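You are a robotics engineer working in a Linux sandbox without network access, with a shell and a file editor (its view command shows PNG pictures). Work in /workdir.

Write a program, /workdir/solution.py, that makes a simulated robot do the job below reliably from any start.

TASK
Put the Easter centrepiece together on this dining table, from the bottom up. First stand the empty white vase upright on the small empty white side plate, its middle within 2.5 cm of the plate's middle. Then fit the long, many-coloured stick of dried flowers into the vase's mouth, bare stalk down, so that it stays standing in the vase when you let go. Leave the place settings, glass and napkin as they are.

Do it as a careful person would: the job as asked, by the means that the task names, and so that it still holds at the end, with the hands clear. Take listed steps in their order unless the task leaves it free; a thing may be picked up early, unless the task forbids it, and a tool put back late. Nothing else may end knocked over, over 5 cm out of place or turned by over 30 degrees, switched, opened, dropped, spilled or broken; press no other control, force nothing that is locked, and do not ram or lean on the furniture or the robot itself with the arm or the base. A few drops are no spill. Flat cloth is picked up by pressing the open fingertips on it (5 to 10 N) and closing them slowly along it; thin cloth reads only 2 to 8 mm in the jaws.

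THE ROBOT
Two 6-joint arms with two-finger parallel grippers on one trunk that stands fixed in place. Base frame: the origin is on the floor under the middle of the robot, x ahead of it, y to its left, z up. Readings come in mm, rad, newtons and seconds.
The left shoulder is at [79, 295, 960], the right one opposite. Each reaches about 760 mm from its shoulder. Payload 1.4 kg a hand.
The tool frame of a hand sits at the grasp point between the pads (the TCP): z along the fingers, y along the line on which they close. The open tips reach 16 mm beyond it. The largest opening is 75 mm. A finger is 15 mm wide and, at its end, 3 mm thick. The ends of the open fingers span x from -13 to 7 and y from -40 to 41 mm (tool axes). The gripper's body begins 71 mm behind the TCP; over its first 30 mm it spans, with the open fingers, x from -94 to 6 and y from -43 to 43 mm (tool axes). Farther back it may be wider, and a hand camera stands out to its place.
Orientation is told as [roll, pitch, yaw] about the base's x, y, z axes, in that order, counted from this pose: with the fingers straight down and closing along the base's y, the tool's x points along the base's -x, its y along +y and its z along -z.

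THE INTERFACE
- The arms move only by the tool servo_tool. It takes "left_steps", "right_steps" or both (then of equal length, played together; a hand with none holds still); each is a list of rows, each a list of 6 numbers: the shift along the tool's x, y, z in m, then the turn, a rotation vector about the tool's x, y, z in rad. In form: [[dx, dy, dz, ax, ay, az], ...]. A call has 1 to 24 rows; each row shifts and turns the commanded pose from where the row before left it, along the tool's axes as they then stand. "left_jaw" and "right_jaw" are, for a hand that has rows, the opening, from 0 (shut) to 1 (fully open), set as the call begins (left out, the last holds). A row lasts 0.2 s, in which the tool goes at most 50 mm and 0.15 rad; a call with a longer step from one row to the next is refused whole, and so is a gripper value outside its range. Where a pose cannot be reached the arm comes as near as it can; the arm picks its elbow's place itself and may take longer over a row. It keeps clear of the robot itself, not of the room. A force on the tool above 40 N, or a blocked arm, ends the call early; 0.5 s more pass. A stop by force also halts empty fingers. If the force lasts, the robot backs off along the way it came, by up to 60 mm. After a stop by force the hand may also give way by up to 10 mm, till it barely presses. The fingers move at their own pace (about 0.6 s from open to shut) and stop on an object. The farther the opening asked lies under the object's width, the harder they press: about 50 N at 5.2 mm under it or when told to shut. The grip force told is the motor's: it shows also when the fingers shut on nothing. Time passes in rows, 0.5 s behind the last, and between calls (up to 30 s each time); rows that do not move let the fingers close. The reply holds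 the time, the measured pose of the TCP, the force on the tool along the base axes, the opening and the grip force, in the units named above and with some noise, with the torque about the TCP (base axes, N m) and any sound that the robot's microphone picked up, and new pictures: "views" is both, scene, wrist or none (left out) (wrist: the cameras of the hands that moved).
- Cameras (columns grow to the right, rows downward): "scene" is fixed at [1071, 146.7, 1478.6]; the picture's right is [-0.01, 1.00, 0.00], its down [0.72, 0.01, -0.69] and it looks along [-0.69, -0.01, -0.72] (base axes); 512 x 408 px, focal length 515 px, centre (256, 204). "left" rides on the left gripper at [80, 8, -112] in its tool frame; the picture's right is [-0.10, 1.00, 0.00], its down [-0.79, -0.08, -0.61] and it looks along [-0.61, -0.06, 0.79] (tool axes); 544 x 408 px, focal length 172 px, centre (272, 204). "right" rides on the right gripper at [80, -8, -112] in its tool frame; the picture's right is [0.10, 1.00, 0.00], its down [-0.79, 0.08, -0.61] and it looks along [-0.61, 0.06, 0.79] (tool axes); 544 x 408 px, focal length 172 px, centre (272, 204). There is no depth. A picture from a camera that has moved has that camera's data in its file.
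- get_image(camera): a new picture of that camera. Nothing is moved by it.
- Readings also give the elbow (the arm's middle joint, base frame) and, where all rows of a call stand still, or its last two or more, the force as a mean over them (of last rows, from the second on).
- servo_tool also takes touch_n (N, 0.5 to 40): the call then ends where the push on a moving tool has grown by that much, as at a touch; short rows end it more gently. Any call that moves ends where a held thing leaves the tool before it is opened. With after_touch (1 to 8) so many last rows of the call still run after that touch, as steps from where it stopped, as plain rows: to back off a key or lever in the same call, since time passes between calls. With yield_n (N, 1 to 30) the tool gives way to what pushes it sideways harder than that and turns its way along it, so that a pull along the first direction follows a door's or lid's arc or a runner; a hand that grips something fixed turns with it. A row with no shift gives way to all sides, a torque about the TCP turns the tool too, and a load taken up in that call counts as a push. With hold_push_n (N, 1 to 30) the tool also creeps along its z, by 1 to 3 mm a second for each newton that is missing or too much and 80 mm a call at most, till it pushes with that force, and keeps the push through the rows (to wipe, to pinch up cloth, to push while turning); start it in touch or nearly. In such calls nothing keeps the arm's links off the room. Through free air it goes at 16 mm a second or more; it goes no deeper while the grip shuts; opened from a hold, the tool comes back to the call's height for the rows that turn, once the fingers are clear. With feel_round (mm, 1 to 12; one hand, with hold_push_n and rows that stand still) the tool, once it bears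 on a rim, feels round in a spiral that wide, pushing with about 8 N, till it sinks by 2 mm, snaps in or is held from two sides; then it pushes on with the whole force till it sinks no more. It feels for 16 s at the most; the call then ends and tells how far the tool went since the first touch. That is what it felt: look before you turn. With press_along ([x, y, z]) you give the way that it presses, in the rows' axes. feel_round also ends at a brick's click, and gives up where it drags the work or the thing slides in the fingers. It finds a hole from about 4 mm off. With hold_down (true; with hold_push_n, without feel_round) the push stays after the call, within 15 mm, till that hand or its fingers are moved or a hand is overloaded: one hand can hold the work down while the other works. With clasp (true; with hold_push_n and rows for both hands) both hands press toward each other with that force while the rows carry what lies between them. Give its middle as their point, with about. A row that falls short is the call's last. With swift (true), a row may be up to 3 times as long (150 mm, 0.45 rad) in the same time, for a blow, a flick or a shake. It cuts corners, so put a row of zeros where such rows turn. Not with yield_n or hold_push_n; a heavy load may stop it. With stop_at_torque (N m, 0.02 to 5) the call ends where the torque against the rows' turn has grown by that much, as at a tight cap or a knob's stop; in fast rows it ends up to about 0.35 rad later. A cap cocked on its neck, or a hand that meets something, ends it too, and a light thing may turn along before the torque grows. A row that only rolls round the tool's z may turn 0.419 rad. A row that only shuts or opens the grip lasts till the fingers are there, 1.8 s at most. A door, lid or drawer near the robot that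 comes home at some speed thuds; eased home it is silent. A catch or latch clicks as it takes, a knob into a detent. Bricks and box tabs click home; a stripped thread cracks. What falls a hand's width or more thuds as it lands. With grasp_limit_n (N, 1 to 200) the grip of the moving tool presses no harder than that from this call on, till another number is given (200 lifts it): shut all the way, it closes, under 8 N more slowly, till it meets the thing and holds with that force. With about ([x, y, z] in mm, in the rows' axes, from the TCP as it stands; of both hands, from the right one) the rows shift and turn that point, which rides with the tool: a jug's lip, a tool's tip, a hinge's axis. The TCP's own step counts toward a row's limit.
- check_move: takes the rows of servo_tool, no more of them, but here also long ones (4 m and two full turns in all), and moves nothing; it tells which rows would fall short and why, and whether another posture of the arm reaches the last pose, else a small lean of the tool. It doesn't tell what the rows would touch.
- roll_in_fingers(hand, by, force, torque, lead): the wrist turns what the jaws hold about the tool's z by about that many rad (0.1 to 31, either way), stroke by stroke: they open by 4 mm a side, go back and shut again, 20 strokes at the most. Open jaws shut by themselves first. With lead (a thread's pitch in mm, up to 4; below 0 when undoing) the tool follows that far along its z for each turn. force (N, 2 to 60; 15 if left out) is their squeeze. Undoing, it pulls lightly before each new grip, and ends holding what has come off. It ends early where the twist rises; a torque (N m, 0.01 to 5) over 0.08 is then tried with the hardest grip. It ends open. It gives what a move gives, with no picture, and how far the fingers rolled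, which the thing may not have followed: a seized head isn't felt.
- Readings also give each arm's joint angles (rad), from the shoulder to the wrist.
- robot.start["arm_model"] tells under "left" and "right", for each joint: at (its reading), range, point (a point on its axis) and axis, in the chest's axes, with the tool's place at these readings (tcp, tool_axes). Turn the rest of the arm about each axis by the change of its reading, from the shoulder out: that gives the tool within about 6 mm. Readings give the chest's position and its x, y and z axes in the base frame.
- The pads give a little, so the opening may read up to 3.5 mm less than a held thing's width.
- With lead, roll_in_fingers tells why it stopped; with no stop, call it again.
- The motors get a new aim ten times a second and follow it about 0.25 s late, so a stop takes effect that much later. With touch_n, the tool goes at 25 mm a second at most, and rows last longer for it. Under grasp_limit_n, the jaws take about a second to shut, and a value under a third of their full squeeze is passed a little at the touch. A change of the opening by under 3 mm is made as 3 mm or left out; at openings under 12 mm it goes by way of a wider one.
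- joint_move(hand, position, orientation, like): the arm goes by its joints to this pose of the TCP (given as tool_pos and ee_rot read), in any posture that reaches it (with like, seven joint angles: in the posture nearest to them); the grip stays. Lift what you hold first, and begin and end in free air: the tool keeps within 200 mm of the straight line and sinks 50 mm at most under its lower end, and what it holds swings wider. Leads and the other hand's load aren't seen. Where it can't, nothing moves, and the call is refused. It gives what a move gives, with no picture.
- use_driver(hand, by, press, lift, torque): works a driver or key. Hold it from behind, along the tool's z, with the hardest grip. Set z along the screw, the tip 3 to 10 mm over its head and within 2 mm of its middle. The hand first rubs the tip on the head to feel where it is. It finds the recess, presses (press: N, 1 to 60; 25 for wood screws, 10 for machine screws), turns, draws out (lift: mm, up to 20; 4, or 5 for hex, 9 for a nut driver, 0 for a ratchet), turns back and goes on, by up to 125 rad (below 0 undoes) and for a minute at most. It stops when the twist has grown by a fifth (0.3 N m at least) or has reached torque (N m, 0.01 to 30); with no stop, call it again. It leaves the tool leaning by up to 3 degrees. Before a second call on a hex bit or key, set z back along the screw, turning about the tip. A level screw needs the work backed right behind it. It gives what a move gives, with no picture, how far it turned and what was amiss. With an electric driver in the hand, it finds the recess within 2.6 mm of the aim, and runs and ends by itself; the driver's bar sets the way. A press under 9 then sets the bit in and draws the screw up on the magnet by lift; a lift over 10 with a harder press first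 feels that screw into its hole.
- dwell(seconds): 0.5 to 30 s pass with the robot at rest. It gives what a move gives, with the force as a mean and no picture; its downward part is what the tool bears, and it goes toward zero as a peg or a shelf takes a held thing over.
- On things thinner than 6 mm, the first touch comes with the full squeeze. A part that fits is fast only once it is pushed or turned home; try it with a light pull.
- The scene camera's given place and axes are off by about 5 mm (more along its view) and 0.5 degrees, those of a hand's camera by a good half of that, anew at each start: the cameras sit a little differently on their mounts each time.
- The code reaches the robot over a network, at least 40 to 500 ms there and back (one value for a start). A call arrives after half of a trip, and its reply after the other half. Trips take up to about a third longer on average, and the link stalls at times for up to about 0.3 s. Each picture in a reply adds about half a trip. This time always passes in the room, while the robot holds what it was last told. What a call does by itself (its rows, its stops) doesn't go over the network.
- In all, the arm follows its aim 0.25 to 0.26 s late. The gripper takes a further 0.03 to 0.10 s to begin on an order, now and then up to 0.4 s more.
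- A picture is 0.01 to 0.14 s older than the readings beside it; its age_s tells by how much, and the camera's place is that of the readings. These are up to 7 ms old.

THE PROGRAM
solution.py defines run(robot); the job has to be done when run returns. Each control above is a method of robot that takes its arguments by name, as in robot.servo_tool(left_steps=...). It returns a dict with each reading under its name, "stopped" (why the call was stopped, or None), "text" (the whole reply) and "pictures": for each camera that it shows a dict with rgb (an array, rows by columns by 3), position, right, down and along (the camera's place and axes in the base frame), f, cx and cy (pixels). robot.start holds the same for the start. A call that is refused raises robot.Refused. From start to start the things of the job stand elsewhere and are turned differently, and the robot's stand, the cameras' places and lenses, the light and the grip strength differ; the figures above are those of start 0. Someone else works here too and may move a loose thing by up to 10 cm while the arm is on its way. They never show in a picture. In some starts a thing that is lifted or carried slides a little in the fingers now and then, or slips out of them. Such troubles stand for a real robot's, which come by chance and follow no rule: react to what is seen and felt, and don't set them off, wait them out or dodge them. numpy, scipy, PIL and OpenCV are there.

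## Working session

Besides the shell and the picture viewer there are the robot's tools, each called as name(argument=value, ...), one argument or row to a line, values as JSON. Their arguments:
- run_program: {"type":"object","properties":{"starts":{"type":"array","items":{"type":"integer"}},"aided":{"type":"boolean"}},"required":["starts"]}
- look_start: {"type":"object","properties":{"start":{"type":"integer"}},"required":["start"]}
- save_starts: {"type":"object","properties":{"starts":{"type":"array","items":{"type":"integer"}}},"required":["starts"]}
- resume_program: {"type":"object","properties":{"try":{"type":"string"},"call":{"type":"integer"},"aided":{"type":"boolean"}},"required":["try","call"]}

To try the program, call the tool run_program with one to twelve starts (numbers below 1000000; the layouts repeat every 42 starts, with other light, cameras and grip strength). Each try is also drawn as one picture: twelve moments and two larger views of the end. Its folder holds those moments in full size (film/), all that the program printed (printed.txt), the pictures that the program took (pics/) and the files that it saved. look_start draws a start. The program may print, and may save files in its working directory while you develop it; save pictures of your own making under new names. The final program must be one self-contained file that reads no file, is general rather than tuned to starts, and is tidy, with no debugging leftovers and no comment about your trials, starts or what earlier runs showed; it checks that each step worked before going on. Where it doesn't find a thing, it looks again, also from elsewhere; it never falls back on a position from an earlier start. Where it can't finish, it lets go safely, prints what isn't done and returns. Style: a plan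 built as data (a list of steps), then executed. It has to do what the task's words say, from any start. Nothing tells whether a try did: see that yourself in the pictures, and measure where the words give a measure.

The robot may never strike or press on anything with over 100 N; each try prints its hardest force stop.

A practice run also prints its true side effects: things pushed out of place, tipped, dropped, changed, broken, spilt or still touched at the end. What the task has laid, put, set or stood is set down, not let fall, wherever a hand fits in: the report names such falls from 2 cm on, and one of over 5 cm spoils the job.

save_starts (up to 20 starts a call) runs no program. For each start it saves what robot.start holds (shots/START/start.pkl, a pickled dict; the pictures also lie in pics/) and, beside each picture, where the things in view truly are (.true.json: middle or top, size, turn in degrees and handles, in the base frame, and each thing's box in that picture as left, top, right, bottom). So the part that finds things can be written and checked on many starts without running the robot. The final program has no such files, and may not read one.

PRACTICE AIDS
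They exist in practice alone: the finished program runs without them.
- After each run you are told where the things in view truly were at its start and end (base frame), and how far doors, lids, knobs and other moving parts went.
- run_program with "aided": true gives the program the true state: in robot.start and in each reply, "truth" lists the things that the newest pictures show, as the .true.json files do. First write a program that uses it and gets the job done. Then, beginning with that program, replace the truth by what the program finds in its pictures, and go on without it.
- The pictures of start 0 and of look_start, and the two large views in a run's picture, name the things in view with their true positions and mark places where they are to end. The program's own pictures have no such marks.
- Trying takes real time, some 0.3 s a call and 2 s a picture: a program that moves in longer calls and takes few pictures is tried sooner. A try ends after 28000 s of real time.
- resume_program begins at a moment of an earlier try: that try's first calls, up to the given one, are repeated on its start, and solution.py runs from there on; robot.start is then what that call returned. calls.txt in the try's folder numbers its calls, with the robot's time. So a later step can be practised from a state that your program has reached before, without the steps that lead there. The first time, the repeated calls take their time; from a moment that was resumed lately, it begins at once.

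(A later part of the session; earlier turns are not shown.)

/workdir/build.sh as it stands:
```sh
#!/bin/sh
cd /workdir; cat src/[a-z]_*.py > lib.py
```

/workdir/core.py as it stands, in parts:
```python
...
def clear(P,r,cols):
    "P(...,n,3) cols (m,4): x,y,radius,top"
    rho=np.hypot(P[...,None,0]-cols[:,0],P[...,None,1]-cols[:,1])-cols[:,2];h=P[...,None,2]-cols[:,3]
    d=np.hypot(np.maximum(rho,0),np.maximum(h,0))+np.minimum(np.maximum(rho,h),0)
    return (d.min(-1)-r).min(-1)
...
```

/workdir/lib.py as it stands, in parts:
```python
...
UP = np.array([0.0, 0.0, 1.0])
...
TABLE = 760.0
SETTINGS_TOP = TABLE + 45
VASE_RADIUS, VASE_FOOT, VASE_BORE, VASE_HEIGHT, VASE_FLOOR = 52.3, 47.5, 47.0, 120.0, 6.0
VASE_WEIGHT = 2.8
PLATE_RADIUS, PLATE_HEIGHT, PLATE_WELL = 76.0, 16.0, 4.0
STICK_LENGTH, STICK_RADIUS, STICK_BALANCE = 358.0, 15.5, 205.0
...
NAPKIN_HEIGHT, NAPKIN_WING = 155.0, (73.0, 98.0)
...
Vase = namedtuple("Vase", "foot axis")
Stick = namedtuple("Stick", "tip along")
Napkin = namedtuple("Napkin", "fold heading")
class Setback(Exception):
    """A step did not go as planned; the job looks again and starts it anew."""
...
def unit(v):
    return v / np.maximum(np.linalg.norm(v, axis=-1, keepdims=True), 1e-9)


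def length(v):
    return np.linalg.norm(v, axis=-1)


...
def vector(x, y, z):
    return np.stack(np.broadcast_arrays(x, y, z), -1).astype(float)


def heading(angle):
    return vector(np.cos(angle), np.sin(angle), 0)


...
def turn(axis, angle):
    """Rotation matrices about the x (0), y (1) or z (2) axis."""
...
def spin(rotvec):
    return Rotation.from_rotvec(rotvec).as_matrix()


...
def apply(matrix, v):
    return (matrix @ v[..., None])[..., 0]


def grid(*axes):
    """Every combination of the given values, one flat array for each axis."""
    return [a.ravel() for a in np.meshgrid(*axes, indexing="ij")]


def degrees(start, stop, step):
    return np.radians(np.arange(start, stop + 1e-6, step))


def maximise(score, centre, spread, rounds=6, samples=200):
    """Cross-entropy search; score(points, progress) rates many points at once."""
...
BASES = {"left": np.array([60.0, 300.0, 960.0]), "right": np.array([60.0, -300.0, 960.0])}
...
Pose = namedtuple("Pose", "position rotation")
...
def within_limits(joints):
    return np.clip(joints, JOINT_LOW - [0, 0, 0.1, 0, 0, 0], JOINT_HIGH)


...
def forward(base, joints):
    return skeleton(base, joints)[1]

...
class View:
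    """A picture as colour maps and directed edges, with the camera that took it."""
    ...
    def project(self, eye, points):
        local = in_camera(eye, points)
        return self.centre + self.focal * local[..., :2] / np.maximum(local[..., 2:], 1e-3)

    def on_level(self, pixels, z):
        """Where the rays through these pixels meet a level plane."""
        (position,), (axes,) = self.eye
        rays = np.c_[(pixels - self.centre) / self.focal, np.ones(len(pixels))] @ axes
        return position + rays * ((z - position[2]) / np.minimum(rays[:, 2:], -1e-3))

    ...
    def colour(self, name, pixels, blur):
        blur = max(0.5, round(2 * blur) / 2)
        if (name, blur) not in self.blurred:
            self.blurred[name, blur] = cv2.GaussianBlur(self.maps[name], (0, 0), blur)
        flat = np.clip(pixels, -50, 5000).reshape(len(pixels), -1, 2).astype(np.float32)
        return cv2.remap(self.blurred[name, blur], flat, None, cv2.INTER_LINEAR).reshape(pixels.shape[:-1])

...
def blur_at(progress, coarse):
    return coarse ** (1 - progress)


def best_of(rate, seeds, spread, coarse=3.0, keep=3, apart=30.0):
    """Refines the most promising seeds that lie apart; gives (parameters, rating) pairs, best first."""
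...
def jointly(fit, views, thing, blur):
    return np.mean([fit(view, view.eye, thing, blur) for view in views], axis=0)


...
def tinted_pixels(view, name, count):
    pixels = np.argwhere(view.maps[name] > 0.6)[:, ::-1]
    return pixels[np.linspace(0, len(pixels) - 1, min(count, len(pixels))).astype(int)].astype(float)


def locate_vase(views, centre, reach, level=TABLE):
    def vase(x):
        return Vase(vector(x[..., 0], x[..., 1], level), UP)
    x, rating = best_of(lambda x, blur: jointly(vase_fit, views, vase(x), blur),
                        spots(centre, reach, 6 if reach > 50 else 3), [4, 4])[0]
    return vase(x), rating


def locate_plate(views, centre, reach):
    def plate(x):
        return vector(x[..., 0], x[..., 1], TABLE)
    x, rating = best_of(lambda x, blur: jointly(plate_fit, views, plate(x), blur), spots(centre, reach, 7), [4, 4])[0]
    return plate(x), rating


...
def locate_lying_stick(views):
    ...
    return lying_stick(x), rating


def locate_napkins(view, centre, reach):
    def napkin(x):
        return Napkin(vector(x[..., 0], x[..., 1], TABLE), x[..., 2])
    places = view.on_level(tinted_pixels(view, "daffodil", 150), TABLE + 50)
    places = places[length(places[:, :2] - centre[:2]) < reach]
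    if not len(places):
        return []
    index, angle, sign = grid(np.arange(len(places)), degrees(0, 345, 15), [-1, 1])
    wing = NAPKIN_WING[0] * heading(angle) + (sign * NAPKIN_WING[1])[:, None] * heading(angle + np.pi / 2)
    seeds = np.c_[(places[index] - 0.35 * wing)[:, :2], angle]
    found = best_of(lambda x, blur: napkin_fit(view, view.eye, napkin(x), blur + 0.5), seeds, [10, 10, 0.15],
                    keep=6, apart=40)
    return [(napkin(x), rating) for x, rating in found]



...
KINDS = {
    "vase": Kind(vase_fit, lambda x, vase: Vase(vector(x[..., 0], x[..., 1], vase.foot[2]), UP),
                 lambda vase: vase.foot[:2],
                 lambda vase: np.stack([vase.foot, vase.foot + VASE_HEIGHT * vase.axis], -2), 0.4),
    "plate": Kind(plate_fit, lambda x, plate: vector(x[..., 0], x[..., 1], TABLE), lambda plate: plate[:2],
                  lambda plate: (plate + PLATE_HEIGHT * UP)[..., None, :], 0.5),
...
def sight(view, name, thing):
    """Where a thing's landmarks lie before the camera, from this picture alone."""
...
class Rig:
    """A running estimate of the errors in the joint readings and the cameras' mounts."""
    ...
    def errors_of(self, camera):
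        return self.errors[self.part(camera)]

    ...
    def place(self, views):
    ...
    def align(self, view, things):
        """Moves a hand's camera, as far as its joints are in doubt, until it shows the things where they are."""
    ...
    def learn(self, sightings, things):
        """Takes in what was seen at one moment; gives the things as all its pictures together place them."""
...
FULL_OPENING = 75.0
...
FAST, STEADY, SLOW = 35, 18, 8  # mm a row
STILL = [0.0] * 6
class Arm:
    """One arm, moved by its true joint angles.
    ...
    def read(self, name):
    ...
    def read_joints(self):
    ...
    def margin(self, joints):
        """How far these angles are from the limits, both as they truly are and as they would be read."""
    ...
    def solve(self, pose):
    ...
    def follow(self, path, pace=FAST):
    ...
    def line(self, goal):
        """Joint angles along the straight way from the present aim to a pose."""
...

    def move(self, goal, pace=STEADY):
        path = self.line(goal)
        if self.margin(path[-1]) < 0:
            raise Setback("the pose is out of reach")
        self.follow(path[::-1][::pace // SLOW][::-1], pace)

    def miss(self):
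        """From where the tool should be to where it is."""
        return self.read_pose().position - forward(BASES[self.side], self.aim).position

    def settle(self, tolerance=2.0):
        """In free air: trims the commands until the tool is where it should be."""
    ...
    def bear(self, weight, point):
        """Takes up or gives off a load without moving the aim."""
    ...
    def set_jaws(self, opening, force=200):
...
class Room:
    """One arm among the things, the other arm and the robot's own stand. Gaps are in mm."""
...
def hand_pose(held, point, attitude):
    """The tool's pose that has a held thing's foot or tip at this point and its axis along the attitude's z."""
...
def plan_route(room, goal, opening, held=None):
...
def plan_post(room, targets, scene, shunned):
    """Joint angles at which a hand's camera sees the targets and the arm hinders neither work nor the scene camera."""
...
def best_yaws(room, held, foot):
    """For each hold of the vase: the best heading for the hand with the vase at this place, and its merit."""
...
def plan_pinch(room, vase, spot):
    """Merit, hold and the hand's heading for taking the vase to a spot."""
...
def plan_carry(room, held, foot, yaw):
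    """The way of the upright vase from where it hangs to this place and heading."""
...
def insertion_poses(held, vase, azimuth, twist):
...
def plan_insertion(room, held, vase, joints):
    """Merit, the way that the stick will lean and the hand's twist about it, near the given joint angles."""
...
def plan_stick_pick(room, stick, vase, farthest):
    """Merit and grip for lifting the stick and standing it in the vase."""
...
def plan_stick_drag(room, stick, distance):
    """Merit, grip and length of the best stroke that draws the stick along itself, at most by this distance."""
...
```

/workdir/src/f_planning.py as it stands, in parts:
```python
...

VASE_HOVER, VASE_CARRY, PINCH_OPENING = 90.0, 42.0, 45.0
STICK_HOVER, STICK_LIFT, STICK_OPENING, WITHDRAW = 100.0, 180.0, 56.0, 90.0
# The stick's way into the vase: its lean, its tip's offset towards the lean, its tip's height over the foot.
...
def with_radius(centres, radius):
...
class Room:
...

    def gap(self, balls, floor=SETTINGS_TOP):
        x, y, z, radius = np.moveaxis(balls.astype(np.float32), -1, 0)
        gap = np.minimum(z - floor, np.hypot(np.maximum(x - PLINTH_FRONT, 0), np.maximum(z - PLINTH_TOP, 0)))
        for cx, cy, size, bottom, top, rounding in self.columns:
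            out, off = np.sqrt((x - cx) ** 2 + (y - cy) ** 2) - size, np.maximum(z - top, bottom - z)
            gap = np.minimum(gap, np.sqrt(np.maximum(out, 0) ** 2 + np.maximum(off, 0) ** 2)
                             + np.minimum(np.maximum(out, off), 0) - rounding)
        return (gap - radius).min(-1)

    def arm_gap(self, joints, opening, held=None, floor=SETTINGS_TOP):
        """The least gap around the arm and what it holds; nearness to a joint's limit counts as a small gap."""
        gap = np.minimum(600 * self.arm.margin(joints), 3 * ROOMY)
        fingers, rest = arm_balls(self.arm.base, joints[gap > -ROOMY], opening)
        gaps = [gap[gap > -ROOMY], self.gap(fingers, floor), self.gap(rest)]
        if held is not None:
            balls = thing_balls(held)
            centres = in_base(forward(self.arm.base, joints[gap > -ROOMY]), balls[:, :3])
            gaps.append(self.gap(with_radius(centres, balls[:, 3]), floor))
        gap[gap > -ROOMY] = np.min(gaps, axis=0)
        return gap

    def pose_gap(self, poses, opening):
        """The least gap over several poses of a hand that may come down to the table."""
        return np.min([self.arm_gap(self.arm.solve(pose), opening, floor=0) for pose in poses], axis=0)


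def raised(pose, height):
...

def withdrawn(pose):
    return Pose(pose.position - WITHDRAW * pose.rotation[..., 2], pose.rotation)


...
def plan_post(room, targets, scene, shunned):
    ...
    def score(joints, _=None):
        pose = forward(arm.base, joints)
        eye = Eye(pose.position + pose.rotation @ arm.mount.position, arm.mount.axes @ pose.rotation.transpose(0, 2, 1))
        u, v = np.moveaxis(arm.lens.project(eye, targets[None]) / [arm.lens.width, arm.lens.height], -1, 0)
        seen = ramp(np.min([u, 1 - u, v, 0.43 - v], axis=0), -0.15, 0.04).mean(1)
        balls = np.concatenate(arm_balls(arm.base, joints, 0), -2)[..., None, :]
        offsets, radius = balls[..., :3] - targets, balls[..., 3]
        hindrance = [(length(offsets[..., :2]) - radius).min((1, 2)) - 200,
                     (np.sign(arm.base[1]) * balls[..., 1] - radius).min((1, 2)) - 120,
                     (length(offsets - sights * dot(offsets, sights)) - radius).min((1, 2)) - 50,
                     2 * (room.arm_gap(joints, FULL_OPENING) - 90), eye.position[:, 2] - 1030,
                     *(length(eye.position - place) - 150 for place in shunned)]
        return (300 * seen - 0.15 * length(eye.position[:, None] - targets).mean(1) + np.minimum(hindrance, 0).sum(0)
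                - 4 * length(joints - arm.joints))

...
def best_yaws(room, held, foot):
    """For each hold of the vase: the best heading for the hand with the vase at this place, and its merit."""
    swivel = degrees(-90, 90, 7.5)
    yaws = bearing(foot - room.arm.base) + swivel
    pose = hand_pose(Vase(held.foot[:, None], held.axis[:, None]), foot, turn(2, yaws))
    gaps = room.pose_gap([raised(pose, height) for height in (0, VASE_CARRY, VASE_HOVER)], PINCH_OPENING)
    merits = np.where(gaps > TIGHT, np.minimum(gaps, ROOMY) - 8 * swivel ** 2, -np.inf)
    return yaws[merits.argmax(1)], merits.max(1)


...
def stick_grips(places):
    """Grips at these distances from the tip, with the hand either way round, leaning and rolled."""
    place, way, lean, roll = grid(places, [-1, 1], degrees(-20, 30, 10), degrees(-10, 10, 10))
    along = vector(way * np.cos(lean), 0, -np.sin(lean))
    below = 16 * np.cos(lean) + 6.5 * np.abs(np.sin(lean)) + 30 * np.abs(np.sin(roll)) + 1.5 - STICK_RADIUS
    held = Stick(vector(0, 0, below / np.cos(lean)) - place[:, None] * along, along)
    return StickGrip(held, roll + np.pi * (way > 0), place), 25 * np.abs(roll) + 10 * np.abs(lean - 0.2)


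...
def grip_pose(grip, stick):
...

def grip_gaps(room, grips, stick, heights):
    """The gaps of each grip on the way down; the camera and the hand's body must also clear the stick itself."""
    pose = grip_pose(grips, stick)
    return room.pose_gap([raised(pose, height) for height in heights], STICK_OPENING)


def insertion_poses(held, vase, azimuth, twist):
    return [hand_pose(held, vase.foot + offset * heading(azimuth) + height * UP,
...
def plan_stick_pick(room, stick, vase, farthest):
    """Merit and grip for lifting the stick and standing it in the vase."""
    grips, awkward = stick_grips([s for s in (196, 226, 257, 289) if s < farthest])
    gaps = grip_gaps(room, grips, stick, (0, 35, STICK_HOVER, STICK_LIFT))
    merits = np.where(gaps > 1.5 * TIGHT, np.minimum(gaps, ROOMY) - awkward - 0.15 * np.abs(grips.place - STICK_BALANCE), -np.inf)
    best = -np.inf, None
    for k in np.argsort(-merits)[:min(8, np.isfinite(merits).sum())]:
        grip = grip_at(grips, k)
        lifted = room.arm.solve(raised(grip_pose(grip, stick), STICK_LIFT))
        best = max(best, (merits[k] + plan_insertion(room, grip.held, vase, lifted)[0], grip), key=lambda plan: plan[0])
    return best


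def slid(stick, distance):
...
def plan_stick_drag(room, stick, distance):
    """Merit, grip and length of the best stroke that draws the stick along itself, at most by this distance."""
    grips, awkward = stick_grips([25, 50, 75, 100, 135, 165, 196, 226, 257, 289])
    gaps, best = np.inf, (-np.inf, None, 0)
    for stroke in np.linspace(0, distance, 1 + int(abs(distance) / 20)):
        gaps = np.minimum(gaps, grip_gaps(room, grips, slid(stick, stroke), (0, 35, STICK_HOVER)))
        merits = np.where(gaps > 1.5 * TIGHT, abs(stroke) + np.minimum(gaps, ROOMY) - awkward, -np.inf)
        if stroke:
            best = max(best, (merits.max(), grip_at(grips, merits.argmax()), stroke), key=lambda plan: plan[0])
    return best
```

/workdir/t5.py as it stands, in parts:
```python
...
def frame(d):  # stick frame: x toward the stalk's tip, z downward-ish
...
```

```bash
cd /workdir && python3 - <<'E'
import re
p='src/f_planning.py';s=open(p).read()
s=s.replace('''VASE_HOVER, VASE_CARRY, PINCH_OPENING = 90.0, 42.0, 45.0
STICK_HOVER, STICK_LIFT, STICK_OPENING, WITHDRAW = 100.0, 180.0, 56.0, 90.0''','''HOVER, NEAR, WITHDRAW = 95.0, 40.0, 90.0
VASE_CARRY, PINCH_OPENING = 42.0, 45.0
STICK_LIFT, STICK_OPENING = 160.0, 52.0''')
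s=s.replace('''    def gap(self, balls, floor=SETTINGS_TOP):''','''    def gap(self, balls, floor):''')
s=s.replace('''    def arm_gap(self, joints, opening, held=None, floor=SETTINGS_TOP):''','''    def arm_gap(self, joints, opening, held=None, floors=(SETTINGS_TOP, SETTINGS_TOP)):''')
s=s.replace('''self.gap(fingers, floor), self.gap(rest)]''','''self.gap(fingers, floors[0]), self.gap(rest, floors[1])]''')
s=s.replace('''gaps.append(self.gap(with_radius(centres, balls[:, 3]), floor))''','''gaps.append(self.gap(with_radius(centres, balls[:, 3]), floors[0]))''')
s=s.replace('''opening, floor=0) for pose in poses]''','''opening, floors=(0, TABLE + 20)) for pose in poses]''')
s=s.replace('''def withdrawn(pose):''','''def hovering(pose):
    """Over a pose, and drawn back the more the fingers tilt."""
    return Pose(pose.position + HOVER * UP - 40 * pose.rotation[..., 2] * [1, 1, 0], pose.rotation)


def approach_poses(pose):
    return [hovering(pose), raised(pose, NEAR), pose]


def withdrawn(pose):''')
s=s.replace('''[raised(pose, height) for height in (0, VASE_CARRY, VASE_HOVER)], PINCH_OPENING)''','''approach_poses(pose), PINCH_OPENING)''')
s=s.replace('''degrees(-20, 30, 10), degrees(-10, 10, 10))''','''degrees(-20, 30, 10), degrees(-20, 20, 10))''')
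s=s.replace('''+ 30 * np.abs(np.sin(roll))''','''+ STICK_OPENING / 2 * np.abs(np.sin(roll))''')
s=s.replace('''def grip_gaps(room, grips, stick, heights):
    """The gaps of each grip on the way down; the camera and the hand's body must also clear the stick itself."""
    pose = grip_pose(grips, stick)
    return room.pose_gap([raised(pose, height) for height in heights], STICK_OPENING)


''','')
s=s.replace('''    gaps = grip_gaps(room, grips, stick, (0, 35, STICK_HOVER, STICK_LIFT))''','''    pose = grip_pose(grips, stick)
    gaps = room.pose_gap([*approach_poses(pose), raised(pose, STICK_LIFT)], STICK_OPENING)''')
s=s.replace('''grip_gaps(room, grips, slid(stick, stroke), (0, 35, STICK_HOVER)))''','''room.pose_gap(approach_poses(grip_pose(grips, slid(stick, stroke))), STICK_OPENING))''')
s=s.replace('''.min((1, 2)) - 200,''','''.min((1, 2)) - 230,''').replace('''.min((1, 2)) - 120,''','''.min((1, 2)) - 220,''')
open(p,'w').write(s)
E
sh build.sh; sed -i 's/,180)))/,160)))/' t15.py; python3 t15.py 0 6 30 19 3
```

```text
== start 0 scene [1071.  147. 1479.]
left 0.2s 0.2s [0.63, -0.1, 1.83, 1.35, -1.15, -1.34] cam [ 248.  439. 1033.] tcp [ 336.  336. 1061.] [[221, 41], [222, 169], [397, 21], [383, 92], [304, 15], [147, 17]] 20 80.72298431396484
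right 0.2s 0.2s [-0.31, 0.48, 1.64, 1.13, 0.84, -0.41] cam [ 327. -313. 1054.] tcp [ 410. -271.  953.] [[276, 106], [506, 19], [351, 105], [392, 94], [329, 77], [229, 26]] 20 100.2662353515625
 vase left 0.0s merit 89 side -1.0 tilt 42 yaw -3 -> -25 44
 stick left 0 0.0s merit 44 s 289 along [-0.94, 0.0, -0.34] spin 0 ins 37 az 240 tw 60
 stick left 160 0.1s merit 37 s 196 along [0.98, 0.0, -0.17] spin 180 ins 10 az 255 tw 180
 stick left 200 0.1s merit 69 s 196 along [-0.98, 0.0, -0.17] spin 0 ins 35 az 225 tw 30
 stick left 240 0.1s merit 65 s 226 along [0.98, 0.0, -0.17] spin 190 ins 27 az 240 tw 195
 drag left 171 s 25 along [1.0, 0.0, -0.0] D 140.0
== start 6 scene [1076.  186. 1432.]
left 0.2s 0.1s [0.5, 0.51, 1.78, 1.37, -1.06, 1.49] cam [ 431.  377. 1086.] tcp [413. 301. 972.] [[306, 151], [417, 17], [173, 83], [165, 19], [234, 128], [334, 191]] 20 54.34669494628906
right 0.2s 0.1s [-0.31, 0.19, 1.41, 1.38, 0.91, 0.98] cam [ 324. -409. 1073.] tcp [ 403. -296. 1067.] [[334, 18], [371, 175], [227, 121], [235, 155], [278, 100], [405, 17]] 20 94.04522095553673
 vase left 0.0s merit 63 side -1.0 tilt 66 yaw -45 -> -42 43
 stick left 160 0.0s merit 37 s 196 along [0.94, 0.0, -0.34] spin 180 ins 21 az 225 tw 195
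 stick left 200 0.0s merit 55 s 196 along [0.87, 0.0, -0.5] spin 180 ins 30 az 30 tw 165
 stick left 240 0.1s merit 65 s 196 along [0.87, 0.0, -0.5] spin 190 ins 29 az 30 tw 165
 drag left 63 s 25 along [0.94, 0.0, -0.34] D 40.0
 stick right 240 0.0s merit 41 s 226 along [0.87, 0.0, -0.5] spin 160 ins 34 az 135 tw 150
== start 30 scene [ 755. -540. 1406.]
left 0.2s 0.1s [0.39, 0.33, 1.34, 1.3, -1.15, -1.09] cam [ 374.  425. 1040.] tcp [ 450.  313. 1068.] [[253, 41], [238, 163], [431, 30], [407, 102], [335, 18], [189, 16]] 20 117.8605469431134
right 0.2s 0.1s [-0.41, 0.44, 1.68, 0.88, 0.83, -0.61] cam [ 348. -332. 1047.] tcp [ 448. -315.  954.] [[281, 91], [504, 30], [352, 70], [395, 58], [331, 43], [234, 17]] 20 105.5537109375
 vase left 0.0s merit 54 side -1.0 tilt 69 yaw -13 -> 1 36
 stick left 0 0.0s merit 37 s 289 along [-0.94, 0.0, -0.34] spin 10 ins 35 az 210 tw 105
 stick left 200 0.0s merit 46 s 196 along [-0.98, 0.0, -0.17] spin 20 ins 35 az 210 tw 60
 stick left 240 0.0s merit 51 s 226 along [-0.98, 0.0, -0.17] spin 20 ins 34 az 195 tw 75
 drag left 33 s 289 along [-0.94, 0.0, -0.34] D 20.0
== start 19 scene [ 522. -538. 1364.]
left 0.2s 0.2s [0.52, -0.23, 1.81, 1.31, -1.06, -1.11] cam [ 234.  410. 1068.] tcp [ 324.  308. 1085.] [[254, 45], [247, 170], [389, 23], [378, 90], [347, 17], [188, 15]] 20 45.33946693736044
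right 0.2s 0.2s [-0.29, 0.24, 1.97, 0.78, 0.82, -0.57] cam [ 291. -283. 1036.] tcp [ 389. -253.  945.] [[291, 99], [513, 59], [347, 85], [393, 77], [341, 64], [255, 18]] 20 98.85565185546875
 vase left 0.0s merit 90 side -1.0 tilt 42 yaw -5 -> -27 45
 stick left 0 0.1s merit 44 s 289 along [-0.94, 0.0, -0.34] spin 0 ins 37 az 240 tw 60
 stick left 160 0.1s merit 27 s 196 along [0.94, 0.0, -0.34] spin 180 ins 11 az 45 tw 165
 stick left 200 0.1s merit 53 s 226 along [1.0, 0.0, -0.0] spin 190 ins 24 az 255 tw 180
 stick left 240 0.1s merit 52 s 226 along [1.0, 0.0, -0.0] spin 200 ins 21 az 240 tw 195
 drag left 129 s 50 along [1.0, 0.0, -0.0] D 120.0
== start 3 scene [ 713. -345. 1582.]
left 0.2s 0.2s [0.46, 0.05, 1.65, 1.29, -1.13, -1.14] cam [ 300.  419. 1044.] tcp [ 382.  310. 1069.] [[261, 43], [246, 167], [440, 30], [418, 102], [350, 20], [197, 16]] 20 86.56793212890625
right 0.2s 0.2s [-0.32, 0.31, 1.81, 0.87, 0.76, -0.55] cam [ 317. -300. 1046.] tcp [ 415. -279.  952.] [[295, 98], [520, 69], [365, 85], [409, 79], [349, 60], [259, 18]] 20 107.39373779296875
 vase left 0.0s merit 87 side -1.0 tilt 51 yaw -18 -> -20 44
 stick left 0 0.0s merit 39 s 289 along [-0.94, 0.0, -0.34] spin 10 ins 37 az 225 tw 90
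 stick left 200 0.1s merit 49 s 196 along [-0.98, 0.0, -0.17] spin 10 ins 34 az 240 tw 30
 stick left 240 0.1s merit 49 s 196 along [0.87, 0.0, -0.5] spin 190 ins 13 az 165 tw 45
 drag left 89 s 50 along [1.0, 0.0, -0.0] D 80.0
```

```bash
cd /workdir && python3 - <<'E'
p='src/c_vision.py';s=open(p).read()
i=s.index('def locate_napkins')
s=s[:i]+'''def locate_standing_stick(views, vase):
    def stick(x):
        return Stick(vase.foot + vector(x[..., 0], x[..., 1], VASE_FLOOR), unit(vector(x[..., 2], x[..., 3], 1)))
    azimuth, offset = grid(degrees(0, 355, 5), np.linspace(-38, 22, 9))
    way = heading(azimuth)[:, :2]
    seeds = np.c_[offset[:, None] * way, ((VASE_BORE - STICK_RADIUS - offset) / VASE_HEIGHT)[:, None] * way]
    x, rating = best_of(lambda x, blur: jointly(stick_fit, views, stick(x), blur), seeds, [5, 5, 0.04, 0.04], keep=2)[0]
    return stick(x), rating


def locate_held(views, fit, pose, held, spread):
    """Where a thing lies in the tool's frame, after it may have turned and slid in the fingers."""
    def moved(x):
        turned = spin(x[..., :3])
        return type(held)(turned @ held[0] + x[..., 3:], turned @ held[1])

    def score(x, progress):
        return jointly(fit, views, carried(pose, moved(x)), blur_at(progress, 5)) - 0.004 * ((x / spread) ** 2).sum(1)

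    x, rating = maximise(score, np.zeros(6), spread, rounds=12, samples=240)
    return moved(x), rating


def locate_napkins(views, centre, reach):
    def napkin(x):
        return Napkin(vector(x[..., 0], x[..., 1], TABLE), x[..., 2])
    places = np.concatenate([view.on_level(tinted_pixels(view, "daffodil", 100), TABLE + 50) for view in views])
    places = places[length(places[:, :2] - centre[:2]) < reach]
    if not len(places):
        return []
    index, angle, sign = grid(np.arange(len(places)), degrees(0, 345, 15), [-1, 1])
    wing = NAPKIN_WING[0] * heading(angle) + (sign * NAPKIN_WING[1])[:, None] * heading(angle + np.pi / 2)
    seeds = np.c_[(places[index] - 0.35 * wing)[:, :2], angle]
    found = best_of(lambda x, blur: jointly(napkin_fit, views, napkin(x), blur + 0.5), seeds, [10, 10, 0.15],
                    keep=6, apart=40)
    return [(napkin(x), rating) for x, rating in found]


def free_run(views, start, way):
    """How far the bare runner goes on from a point."""
    reach = np.arange(25.0, 300.0, 10.0)
    points = (start * [1, 1, 0] + TABLE * UP + reach[:, None] * way)[None]
    bare = np.max([view.colour("runner", view.project(view.eye, points), 1)[0] for view in views], axis=0) > 0.5
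    return np.append(reach[~bare], reach[-1])[0] - reach[0]
'''
open(p,'w').write(s)
p='src/b_kinematics.py';s=open(p).read()
s+='''

def carried(pose, held):
    """A thing that is given in the tool's frame, in the base frame."""
    return type(held)(pose.position + apply(pose.rotation, held[0]), apply(pose.rotation, held[1]))
'''
open(p,'w').write(s)
p='src/e_motion.py';s=open(p).read()
s=s.replace('''    def move(self, goal, pace=STEADY):
        path = self.line(goal)
        if self.margin(path[-1]) < 0:
            raise Setback("the pose is out of reach")
        self.follow''','''    def move(self, goal, pace=STEADY):
        path = self.line(goal)
        if length(forward(self.base, within_limits(path[-1])).position - goal.position) > 8:
            raise Setback("the pose is out of reach")
        self.follow''')
s=s.replace('''    def miss(self):''','''    def move_towards(self, goal):
        """Goes as far along the straight way as the joints allow."""
        path = self.line(goal)
        self.follow(path[np.minimum.accumulate(self.margin(path)) >= min(0, self.margin(self.joints))][1::2], STEADY)

    def miss(self):''')
open(p,'w').write(s)
E
cat > src/g_job.py <<'E'


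# ------------------------------------------------------------------- the job

WORK_CENTRE, WORK_REACH, MOVED_REACH = np.array([550.0, 80.0]), 420, 130
ON_PLATE = 14.0
STICK_SQUEEZE = 4
VASE_SLIDE = np.array([0.03, 0.08, 0.03, 3, 2, 3])
STICK_SLIDE = np.array([0.02, 0.12, 0.02, 6, 2, 4])
ATTEMPTS = 16


class Job:
    """What is known of the table, and the steps that work on it."""

    def __init__(self, robot):
        self.robot, self.rig = robot, Rig()
        self.arms = {side: Arm(robot, side, self.rig) for side in BASES}
        self.things, self.napkins, self.seen, self.views = {}, [], set(), []
        self.calibrated, self.shunned = {"scene"}, []
        self.arm = self.holding = self.held = self.grip = self.pose_for = None
        self.yaw = self.azimuth = self.twist = self.stroke = 0.0

    # Looking

    def take_pictures(self):
        reply = self.robot.servo_tool(left_steps=[STILL], right_steps=[STILL], views="both")
        for arm in self.arms.values():
            arm.reply = reply
        self.views = [View(camera, shot, self.arms[camera].read_joints() if camera in self.arms else None)
                      for camera, shot in reply["pictures"].items()]
        self.rig.place(self.views)

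    def search_area(self, name):
        if name not in self.seen:
            return WORK_CENTRE, WORK_REACH
        return KINDS[name].numbers(self.things[name])[:2], MOVED_REACH

    def locate(self, views):
        """Finds what is not in a hand; gives each thing with its rating."""
        found = {"plate": locate_plate(views, *self.search_area("plate"))}
        if self.holding != "vase":
            vase, rating = found["vase"] = locate_vase(views, *self.search_area("vase"))
            if length(vase.foot - found["plate"][0]) < VASE_RADIUS:
                found["vase"] = locate_vase(views, vase.foot, 12, TABLE + PLATE_WELL)
        if self.holding != "stick":
            found["stick"] = locate_lying_stick(views)
            if "vase" in found:
                found["stick"] = max(found["stick"], locate_standing_stick(views, found["vase"][0]), key=lambda f: f[1])
        return found

    def look(self):
        """Updates the things and the calibration from new pictures."""
        self.take_pictures()
        found = self.locate([view for view in self.views if view.camera in self.calibrated])
        seen = {name: thing for name, (thing, rating) in found.items() if rating > 0.6 * KINDS[name].least}
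        marks = {name: thing for name, thing in seen.items() if name != "stick" or thing.along[2] == 0}
        for view in self.views:
            if marks and view.camera in self.arms:
                self.rig.align(view, marks)
        sightings = [sight(view, name, thing) for view in self.views for name, thing in marks.items()]
        sightings = [s for s in sightings if s.rating > KINDS[s.name].least]
        if sightings:
            seen.update(self.rig.learn(sightings, marks))
            self.calibrated.update(s.view.camera for s in sightings)
        self.rig.place(self.views)
        self.things.update(seen)
        self.seen = set(seen)
        self.ratings = {name: round(rating, 2) for name, (_, rating) in found.items()}

    def room(self, arm, without=None):
        other = next(other for other in self.arms.values() if other is not arm)
        return Room(arm, other, [thing for name, thing in self.things.items() if name not in (without, self.holding)]
                    + self.napkins)

    def take_posts(self):
        """Takes both hands clear of the work, to where their cameras see it; tells whether one moved."""
        targets = np.vstack([KINDS[name].marks(thing) for name, thing in self.things.items()]
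                            or [vector(*WORK_CENTRE, TABLE)])
        scene, moved = np.array(self.robot.start["pictures"]["scene"]["position"], float), False
        for arm in sorted(self.arms.values(), key=lambda arm: arm is not self.arm):
            room = self.room(arm)
            post = plan_post(room, targets, scene, self.shunned)
            if post is not None:
                arm.opening, moved = FULL_OPENING, True
                arm.follow(plan_route(room, post, FULL_OPENING))
        return moved

    def survey(self):
        """Finds all things with the hands clear of them, from other places if need be."""
        if self.seen != set(KINDS) or self.arm is None:
            self.look()
        if self.take_posts():
            self.look()
        self.arm = None
        if self.seen != set(KINDS):
            self.shunned = self.shunned[-2:] + [view.eye.position[0] for view in self.views if view.camera in self.arms]
            raise Setback("not in sight: " + ", ".join(sorted(set(KINDS) - self.seen)))
        self.shunned = []
        if not self.napkins:
            found = locate_napkins(self.views, self.things["plate"], 300)
            self.napkin_ratings = found
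            self.napkins = [napkin for napkin, rating in found[:1] if rating > 0.3]

    def vase_is_on_plate(self):
        return length((self.things["vase"].foot - self.things["plate"])[:2]) < ON_PLATE

    def stick_is_in_vase(self):
        return self.things["stick"].along[2] > 0.7

    # Moves that both things need

    def approach(self, name, opening):
        """Brings the open fingers around a thing, looking twice on the way down."""
        arm = self.arm
        arm.opening, planned = opening, self.pose_for(self.things[name])
        arm.follow(plan_route(self.room(arm), arm.solve(hovering(planned)), opening))
        for stage in (0, 1):
            self.look()
            pose = self.pose_for(self.things[name])
            if name not in self.seen or length(pose.position - planned.position) > 20:
                raise Setback(f"the {name} is no longer where it was")
            for waypoint in approach_poses(pose)[stage:stage + 2]:
                arm.move(waypoint, SLOW if stage else STEADY)
                if stage == 1 and waypoint is not pose:
                    arm.settle()
        if length(arm.miss()) > 10:
            raise Setback(f"the fingers did not get around the {name}")

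    def close_on(self, name, force, widths):
        self.arm.set_jaws(0, force)
        if not widths[0] < self.arm.read("width") < widths[1]:
            raise Setback(f"the fingers missed the {name}")
        self.holding, self.arm.trail = name, [self.arm.aim]

    def check_hold(self, fit, spread):
        """Looks at the room and at how the thing sits in the fingers."""
        self.look()
        self.held, rating = locate_held(self.views, fit, self.arm.pose, self.held, spread)
        self.ratings["held"] = round(rating, 2)
        if self.arm.read("width") < 2.5:
            self.holding = None
            raise Setback("the fingers are empty")

    def release(self, opening, thing):
        if self.arm.weight:
            self.arm.bear(0, self.arm.load_point)
        self.arm.set_jaws(opening)
        self.things[self.holding], self.holding = thing, None

    def back_out(self):
        """After a setback: puts back what is held and lifts the hand clear."""
        arm = self.arm
        self.seen = set()
        if arm is None:
            return
        if self.holding and arm.read("width") > 2.5:
            arm.follow([aim + arm.misreading for aim in arm.trail[::-1]], STEADY)
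        self.holding = None
        arm.bear(0, arm.load_point)
        if arm.opening == 0:
            arm.set_jaws(PINCH_OPENING)
        if arm.pose.position[2] < TABLE + NAPKIN_HEIGHT + NEAR:
            arm.move_towards(raised(arm.pose, NEAR))
            arm.move_towards(hovering(raised(arm.pose, -NEAR)))

    # The vase

    def spot(self):
        return self.things["plate"] + PLATE_WELL * UP

    def reach_for_vase(self):
        (merit, self.held, self.yaw), self.arm = max(
            ((plan_pinch(self.room(arm, "vase"), self.things["vase"], self.spot()), arm) for arm in self.arms.values()),
            key=lambda plan: plan[0][0])
        if not np.isfinite(merit):
            raise Setback("no hand can take the vase to the plate")
        self.pose_for = lambda vase: hand_pose(self.held, vase.foot, turn(2, self.yaw))
        self.approach("vase", PINCH_OPENING)

    def lift_vase(self):
        arm, pose = self.arm, self.pose_for(self.things["vase"])
        self.close_on("vase", 200, (3, 18))
        arm.bear(VASE_WEIGHT, self.held.foot + 0.45 * VASE_HEIGHT * self.held.axis)
        arm.move(raised(pose, VASE_CARRY), SLOW)

    def carry_vase(self):
        arm = self.arm
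        for _ in range(4):
            room, spot = self.room(arm), self.spot()
            (self.yaw,), (merit,) = best_yaws(room, Vase(self.held.foot[None], self.held.axis[None]), spot)
            if not np.isfinite(merit):
                raise Setback("the vase cannot be stood on the plate in this hold")
            arm.follow(plan_carry(room, self.held, spot + (VASE_CARRY - PLATE_WELL) * UP, self.yaw), STEADY)
            arm.settle()
            self.check_hold(vase_fit, VASE_SLIDE)
            if "plate" in self.seen and length((carried(arm.pose, self.held).foot - self.spot())[:2]) < 25:
                return
        raise Setback("the vase did not get over the plate")

    def set_vase_down(self):
        arm, vase = self.arm, Vase(self.spot(), UP)
        pose = self.pose_for(vase)
        arm.move(raised(pose, 20), SLOW)
        arm.settle()
        arm.move(raised(pose, -3), SLOW)
        self.release(PINCH_OPENING, vase)
        for waypoint in approach_poses(pose)[1::-1]:
            arm.move(waypoint)

    # The stick

    def take_stick(self):
        self.held = self.grip.held
        self.pose_for = lambda stick: grip_pose(self.grip, stick)
        self.approach("stick", STICK_OPENING)
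        self.close_on("stick", STICK_SQUEEZE, (4, 40))

    def best_pick(self, stick):
        return max(((plan_stick_pick(self.room(arm, "stick"), stick, self.things["vase"], 300), arm)
                    for arm in self.arms.values()), key=lambda plan: plan[0][0])

    def draw_stick_free(self):
        """Where no grip will do, draws the stick along itself to where one does."""
        while not np.isfinite(self.best_pick(self.things["stick"])[0][0]):
            stick = self.things["stick"]
            runs = (free_run(self.views, stick.tip, -stick.along),
                    -free_run(self.views, stick.tip + STICK_LENGTH * stick.along, stick.along))
            goals = [distance for run in runs for distance in np.sign(run) * np.arange(60, abs(run), 30)
                     if np.isfinite(self.best_pick(slid(stick, distance - 20 * np.sign(run)))[0][0])]
            if not goals:
                raise Setback("the stick lies where no hand can take it")
            (merit, self.grip, stroke), self.arm = max(
                ((plan_stick_drag(self.room(arm, "stick"), stick, min(goals, key=abs)), arm)
                 for arm in self.arms.values()), key=lambda plan: plan[0][0])
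            if not np.isfinite(merit):
                raise Setback("the stick lies where no hand can draw it out")
            self.take_stick()
            drawn = slid(self.things["stick"], stroke)
            self.arm.move(raised(self.pose_for(self.things["stick"]), 3), SLOW)
            self.arm.move(raised(self.pose_for(drawn), 3), SLOW)
            self.arm.move(self.pose_for(drawn), SLOW)
            self.release(STICK_OPENING, drawn)
            for waypoint in approach_poses(self.pose_for(drawn))[1::-1]:
                self.arm.move(waypoint)
            self.look()
            if "stick" not in self.seen or length(self.things["stick"].tip - drawn.tip) > abs(stroke) / 2:
                raise Setback("the stick did not follow the hand")

    def lift_stick(self):
        (_, self.grip), self.arm = self.best_pick(self.things["stick"])
        self.take_stick()
        pose = self.pose_for(self.things["stick"])
        self.arm.move(raised(pose, NEAR), SLOW)
        self.arm.move(raised(pose, STICK_LIFT))
        self.check_hold(stick_fit, STICK_SLIDE)

    def raise_stick_over_vase(self):
        arm = self.arm
        for _ in range(4):
            room, vase = self.room(arm), self.things["vase"]
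            merit, self.azimuth, self.twist = plan_insertion(room, self.held, vase, arm.joints)
            if not np.isfinite(merit) or not self.vase_is_on_plate():
                raise Setback("the stick cannot be stood in the vase")
            over = insertion_poses(self.held, vase, self.azimuth, self.twist)[0]
            arm.follow(plan_route(room, arm.solve(over), 0, self.held), STEADY)
            self.check_hold(stick_fit, STICK_SLIDE)
            over = insertion_poses(self.held, self.things["vase"], self.azimuth, self.twist)[0]
            if "vase" in self.seen and length(over.position - arm.pose.position) < 30:
                return
        raise Setback("the stick did not get over the vase")

    def stand_stick_in_vase(self):
        arm = self.arm
        poses = insertion_poses(self.held, self.things["vase"], self.azimuth, self.twist)
        for pose in poses:
            arm.move(pose, SLOW)
        self.release(FULL_OPENING, carried(poses[-1], self.held))
        arm.move(withdrawn(poses[-1]), SLOW)


Goal = namedtuple("Goal", "wording reached steps")
PLAN = [
    Goal("stand the vase on the side plate", Job.vase_is_on_plate,
         [Job.reach_for_vase, Job.lift_vase, Job.carry_vase, Job.set_vase_down]),
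    Goal("stand the flower stick in the vase", Job.stick_is_in_vase,
         [Job.draw_stick_free, Job.lift_stick, Job.raise_stick_over_vase, Job.stand_stick_in_vase]),
]


def run(robot):
    job, pending, upset = Job(robot), PLAN, False
    for attempt in range(ATTEMPTS + 1):
        try:
            if upset:
                job.back_out()
            upset = False
            job.survey()
            pending = [goal for goal in PLAN if not goal.reached(job)]
            if not pending or attempt == ATTEMPTS:
                break
            for step in pending[0].steps:
                step(job)
        except (Setback, robot.Refused) as setback:
            print("Setback:", setback)
            upset = True
    for goal in pending:
        print("Not done:", goal.wording)
E
sh build.sh
cat > dev.py <<'E'
"""dev wrapper: logs against truth when aided"""
import sys,pickle,time;sys.path.insert(0,'/workdir')
import lib
from lib import *
from devvis import things_of
LOG=[];f0=lambda v:np.round(np.asarray(v,float)).astype(int).tolist()
out=open('dev.txt','w')
def say(*a):
    print(*a,file=out);out.flush()
class Spy:
    def __init__(s,r): s.r=r;s.start=r.start;s.Refused=r.Refused;s.n=0;s.last=r.start
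    def servo_tool(s,**k):
        rep=s.r.servo_tool(**k);s.n+=1;s.last=rep
        LOG.append((s.n,{a:b for a,b in k.items()},{a:b for a,b in rep.items() if a not in('pictures',)}))
        return rep
def hook(name,after):
    f=getattr(Job,name)
    def g(job,*a,**k):
        t0=time.process_time();r=f(job,*a,**k);after(job,name,time.process_time()-t0);return r
    g.__name__=name;setattr(Job,name,g)
    for goal in PLAN:
        goal.steps[:]=[g if s is f else s for s in goal.steps]
def tr(job): return job.robot.last.get('truth') or []
def one(job,n):
    l=[t for t in tr(job) if t['name']==n and 'centre' in t];return l[0] if l else None
def centre(n,t): return t.foot+60*t.axis if n=='vase' else t.tip+179*t.along if n=='stick' else t+8*UP
NAMES={'vase':'vase','plate':'side plate','stick':'dried flower palm'}
def head(job): return f"#{job.robot.n} t={job.robot.last['clock']:.0f}"
def looked(job,name,dt):
    o=[]
    for n in sorted(job.seen):
        t=one(job,NAMES[n]);c=centre(n,job.things[n]);o.append(f"{n} {f0(c)}"+(f" err {f0(c-t['centre'])}" if t else ''))
    say(head(job),f'look {dt:.1f}s',job.ratings,' | '.join(o))
    say('      ',[(a,b,round(float(np.linalg.norm(c)),1)) for a,b,c in getattr(job.rig,'last',[])],'L',np.round(np.degrees(job.rig.errors_of('left')[:6]),1).tolist(),f0(job.rig.errors_of('left')[6:9]))
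def heldf(job,name,dt):
    n=job.holding;th=carried(job.arm.pose,job.held);t=one(job,NAMES[n]);c=centre(n,th)
    say('       held',job.ratings['held'],f0(job.held[0]),np.round(job.held[1],2).tolist(),'axis',np.round(th[1],2).tolist(),f0(c),(f"err {f0(c-t['centre'])} {t.get('tilt')} {t.get('foot_top_z')}" if t else ''))
def stepped(job,name,dt):
    a=job.arm
    say(head(job),name,f'{dt:.1f}s',*((a.side,'tcp',f0(a.pose.position),'miss',f0(a.miss()),'q',np.round(a.joints,2).tolist(),'w',a.read('width'),'g',a.read('finger_force'),'F',a.read('contact_force')) if a else ()))
    if name=='approach': say('       hold',f0(job.held[0]),np.round(job.held[1],2).tolist())
def surveyed(job,name,dt):
    t=one(job,'folded daffodil napkin');say(head(job),'survey',[(f0(n.fold[:2]),f0(np.degrees(n.heading)),round(r,2)) for n,r in job.napkin_ratings[:3]],t and t['centre'])
hook('look',looked);hook('check_hold',heldf);hook('survey',surveyed)
for n in ('approach','close_on','release','back_out','lift_vase','carry_vase','set_vase_down','draw_stick_free','lift_stick','raise_stick_over_vase','stand_stick_in_vase'): hook(n,stepped)
_init=Setback.__init__
def init(s,*a): _init(s,*a);say('   SETBACK',*a)
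Setback.__init__=init
def run(robot):
    try: lib.run(Spy(robot))
    finally: pickle.dump(LOG,open('log.pkl','wb'))
E
cp dev.py solution.py
```

```text
(no output)
```

run_program(
  starts=[0],
  aided=true,
)

```text
start 0: the program ran to its end; ended at 365 s after 129 calls; force stops 0; side effects: napkin tipped; glass tipped; glass was pushed out of place; napkin was pushed out of place; picture: runs/011_start0/film.png
truly, at the start (base frame, mm): vase middle [671.0, 272.0, 820.0], turned 140.0 degrees; side plate middle [453.0, -28.0, 768.0], turned 135.0 degrees; dried flower palm middle [394.0, 47.0, 775.0], turned -135.0 degrees; tall glass middle [317.0, 111.0, 828.0], turned 135.0 degrees; folded daffodil napkin middle [338.0, 80.0, 837.0], turned -133.0 degrees; boiled egg half middle [360.0, 344.0, 777.0], turned 39.0 degrees; soup plate middle [346.0, 357.0, 784.0], turned 126.0 degrees; soup spoon middle [171.0, 258.0, 766.0], turned -42.0 degrees; glass charger plate middle [346.0, 361.0, 770.0], turned -154.0 degrees; sausage slice middle [351.0, 388.0, 773.0], turned 135.0 degrees; fork middle [455.0, 534.0, 766.0], turned -48.0 degrees; fork middle [647.0, -226.0, 766.0], turned 137.0 degrees
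truly, at the end (base frame, mm): vase middle [456.0, -27.0, 824.0], turned 85.0 degrees; side plate middle [453.0, -28.0, 768.0], turned 135.0 degrees; dried flower palm middle [445.0, -80.0, 926.0], turned -99.0 degrees; vase top [456.0, -27.0, 770.0], turned 85.0 degrees; boiled egg half middle [360.0, 344.0, 777.0], turned 39.0 degrees; soup plate middle [346.0, 357.0, 784.0], turned 126.0 degrees; glass charger plate middle [346.0, 361.0, 770.0], turned -154.0 degrees; soup spoon middle [171.0, 258.0, 766.0], turned -42.0 degrees; sausage slice middle [351.0, 388.0, 773.0], turned 135.0 degrees; folded daffodil napkin middle [309.0, 31.0, 790.0], turned -83.0 degrees; fork middle [647.0, -226.0, 766.0], turned 137.0 degrees; fork middle [455.0, 534.0, 766.0], turned -48.0 degrees
Setback: the fingers did not get around the stick
Setback: the fingers did not get around the stick
Setback: the fingers did not get around the stick
Setback: the fingers did not get around the stick
Setback: not in sight: stick
```

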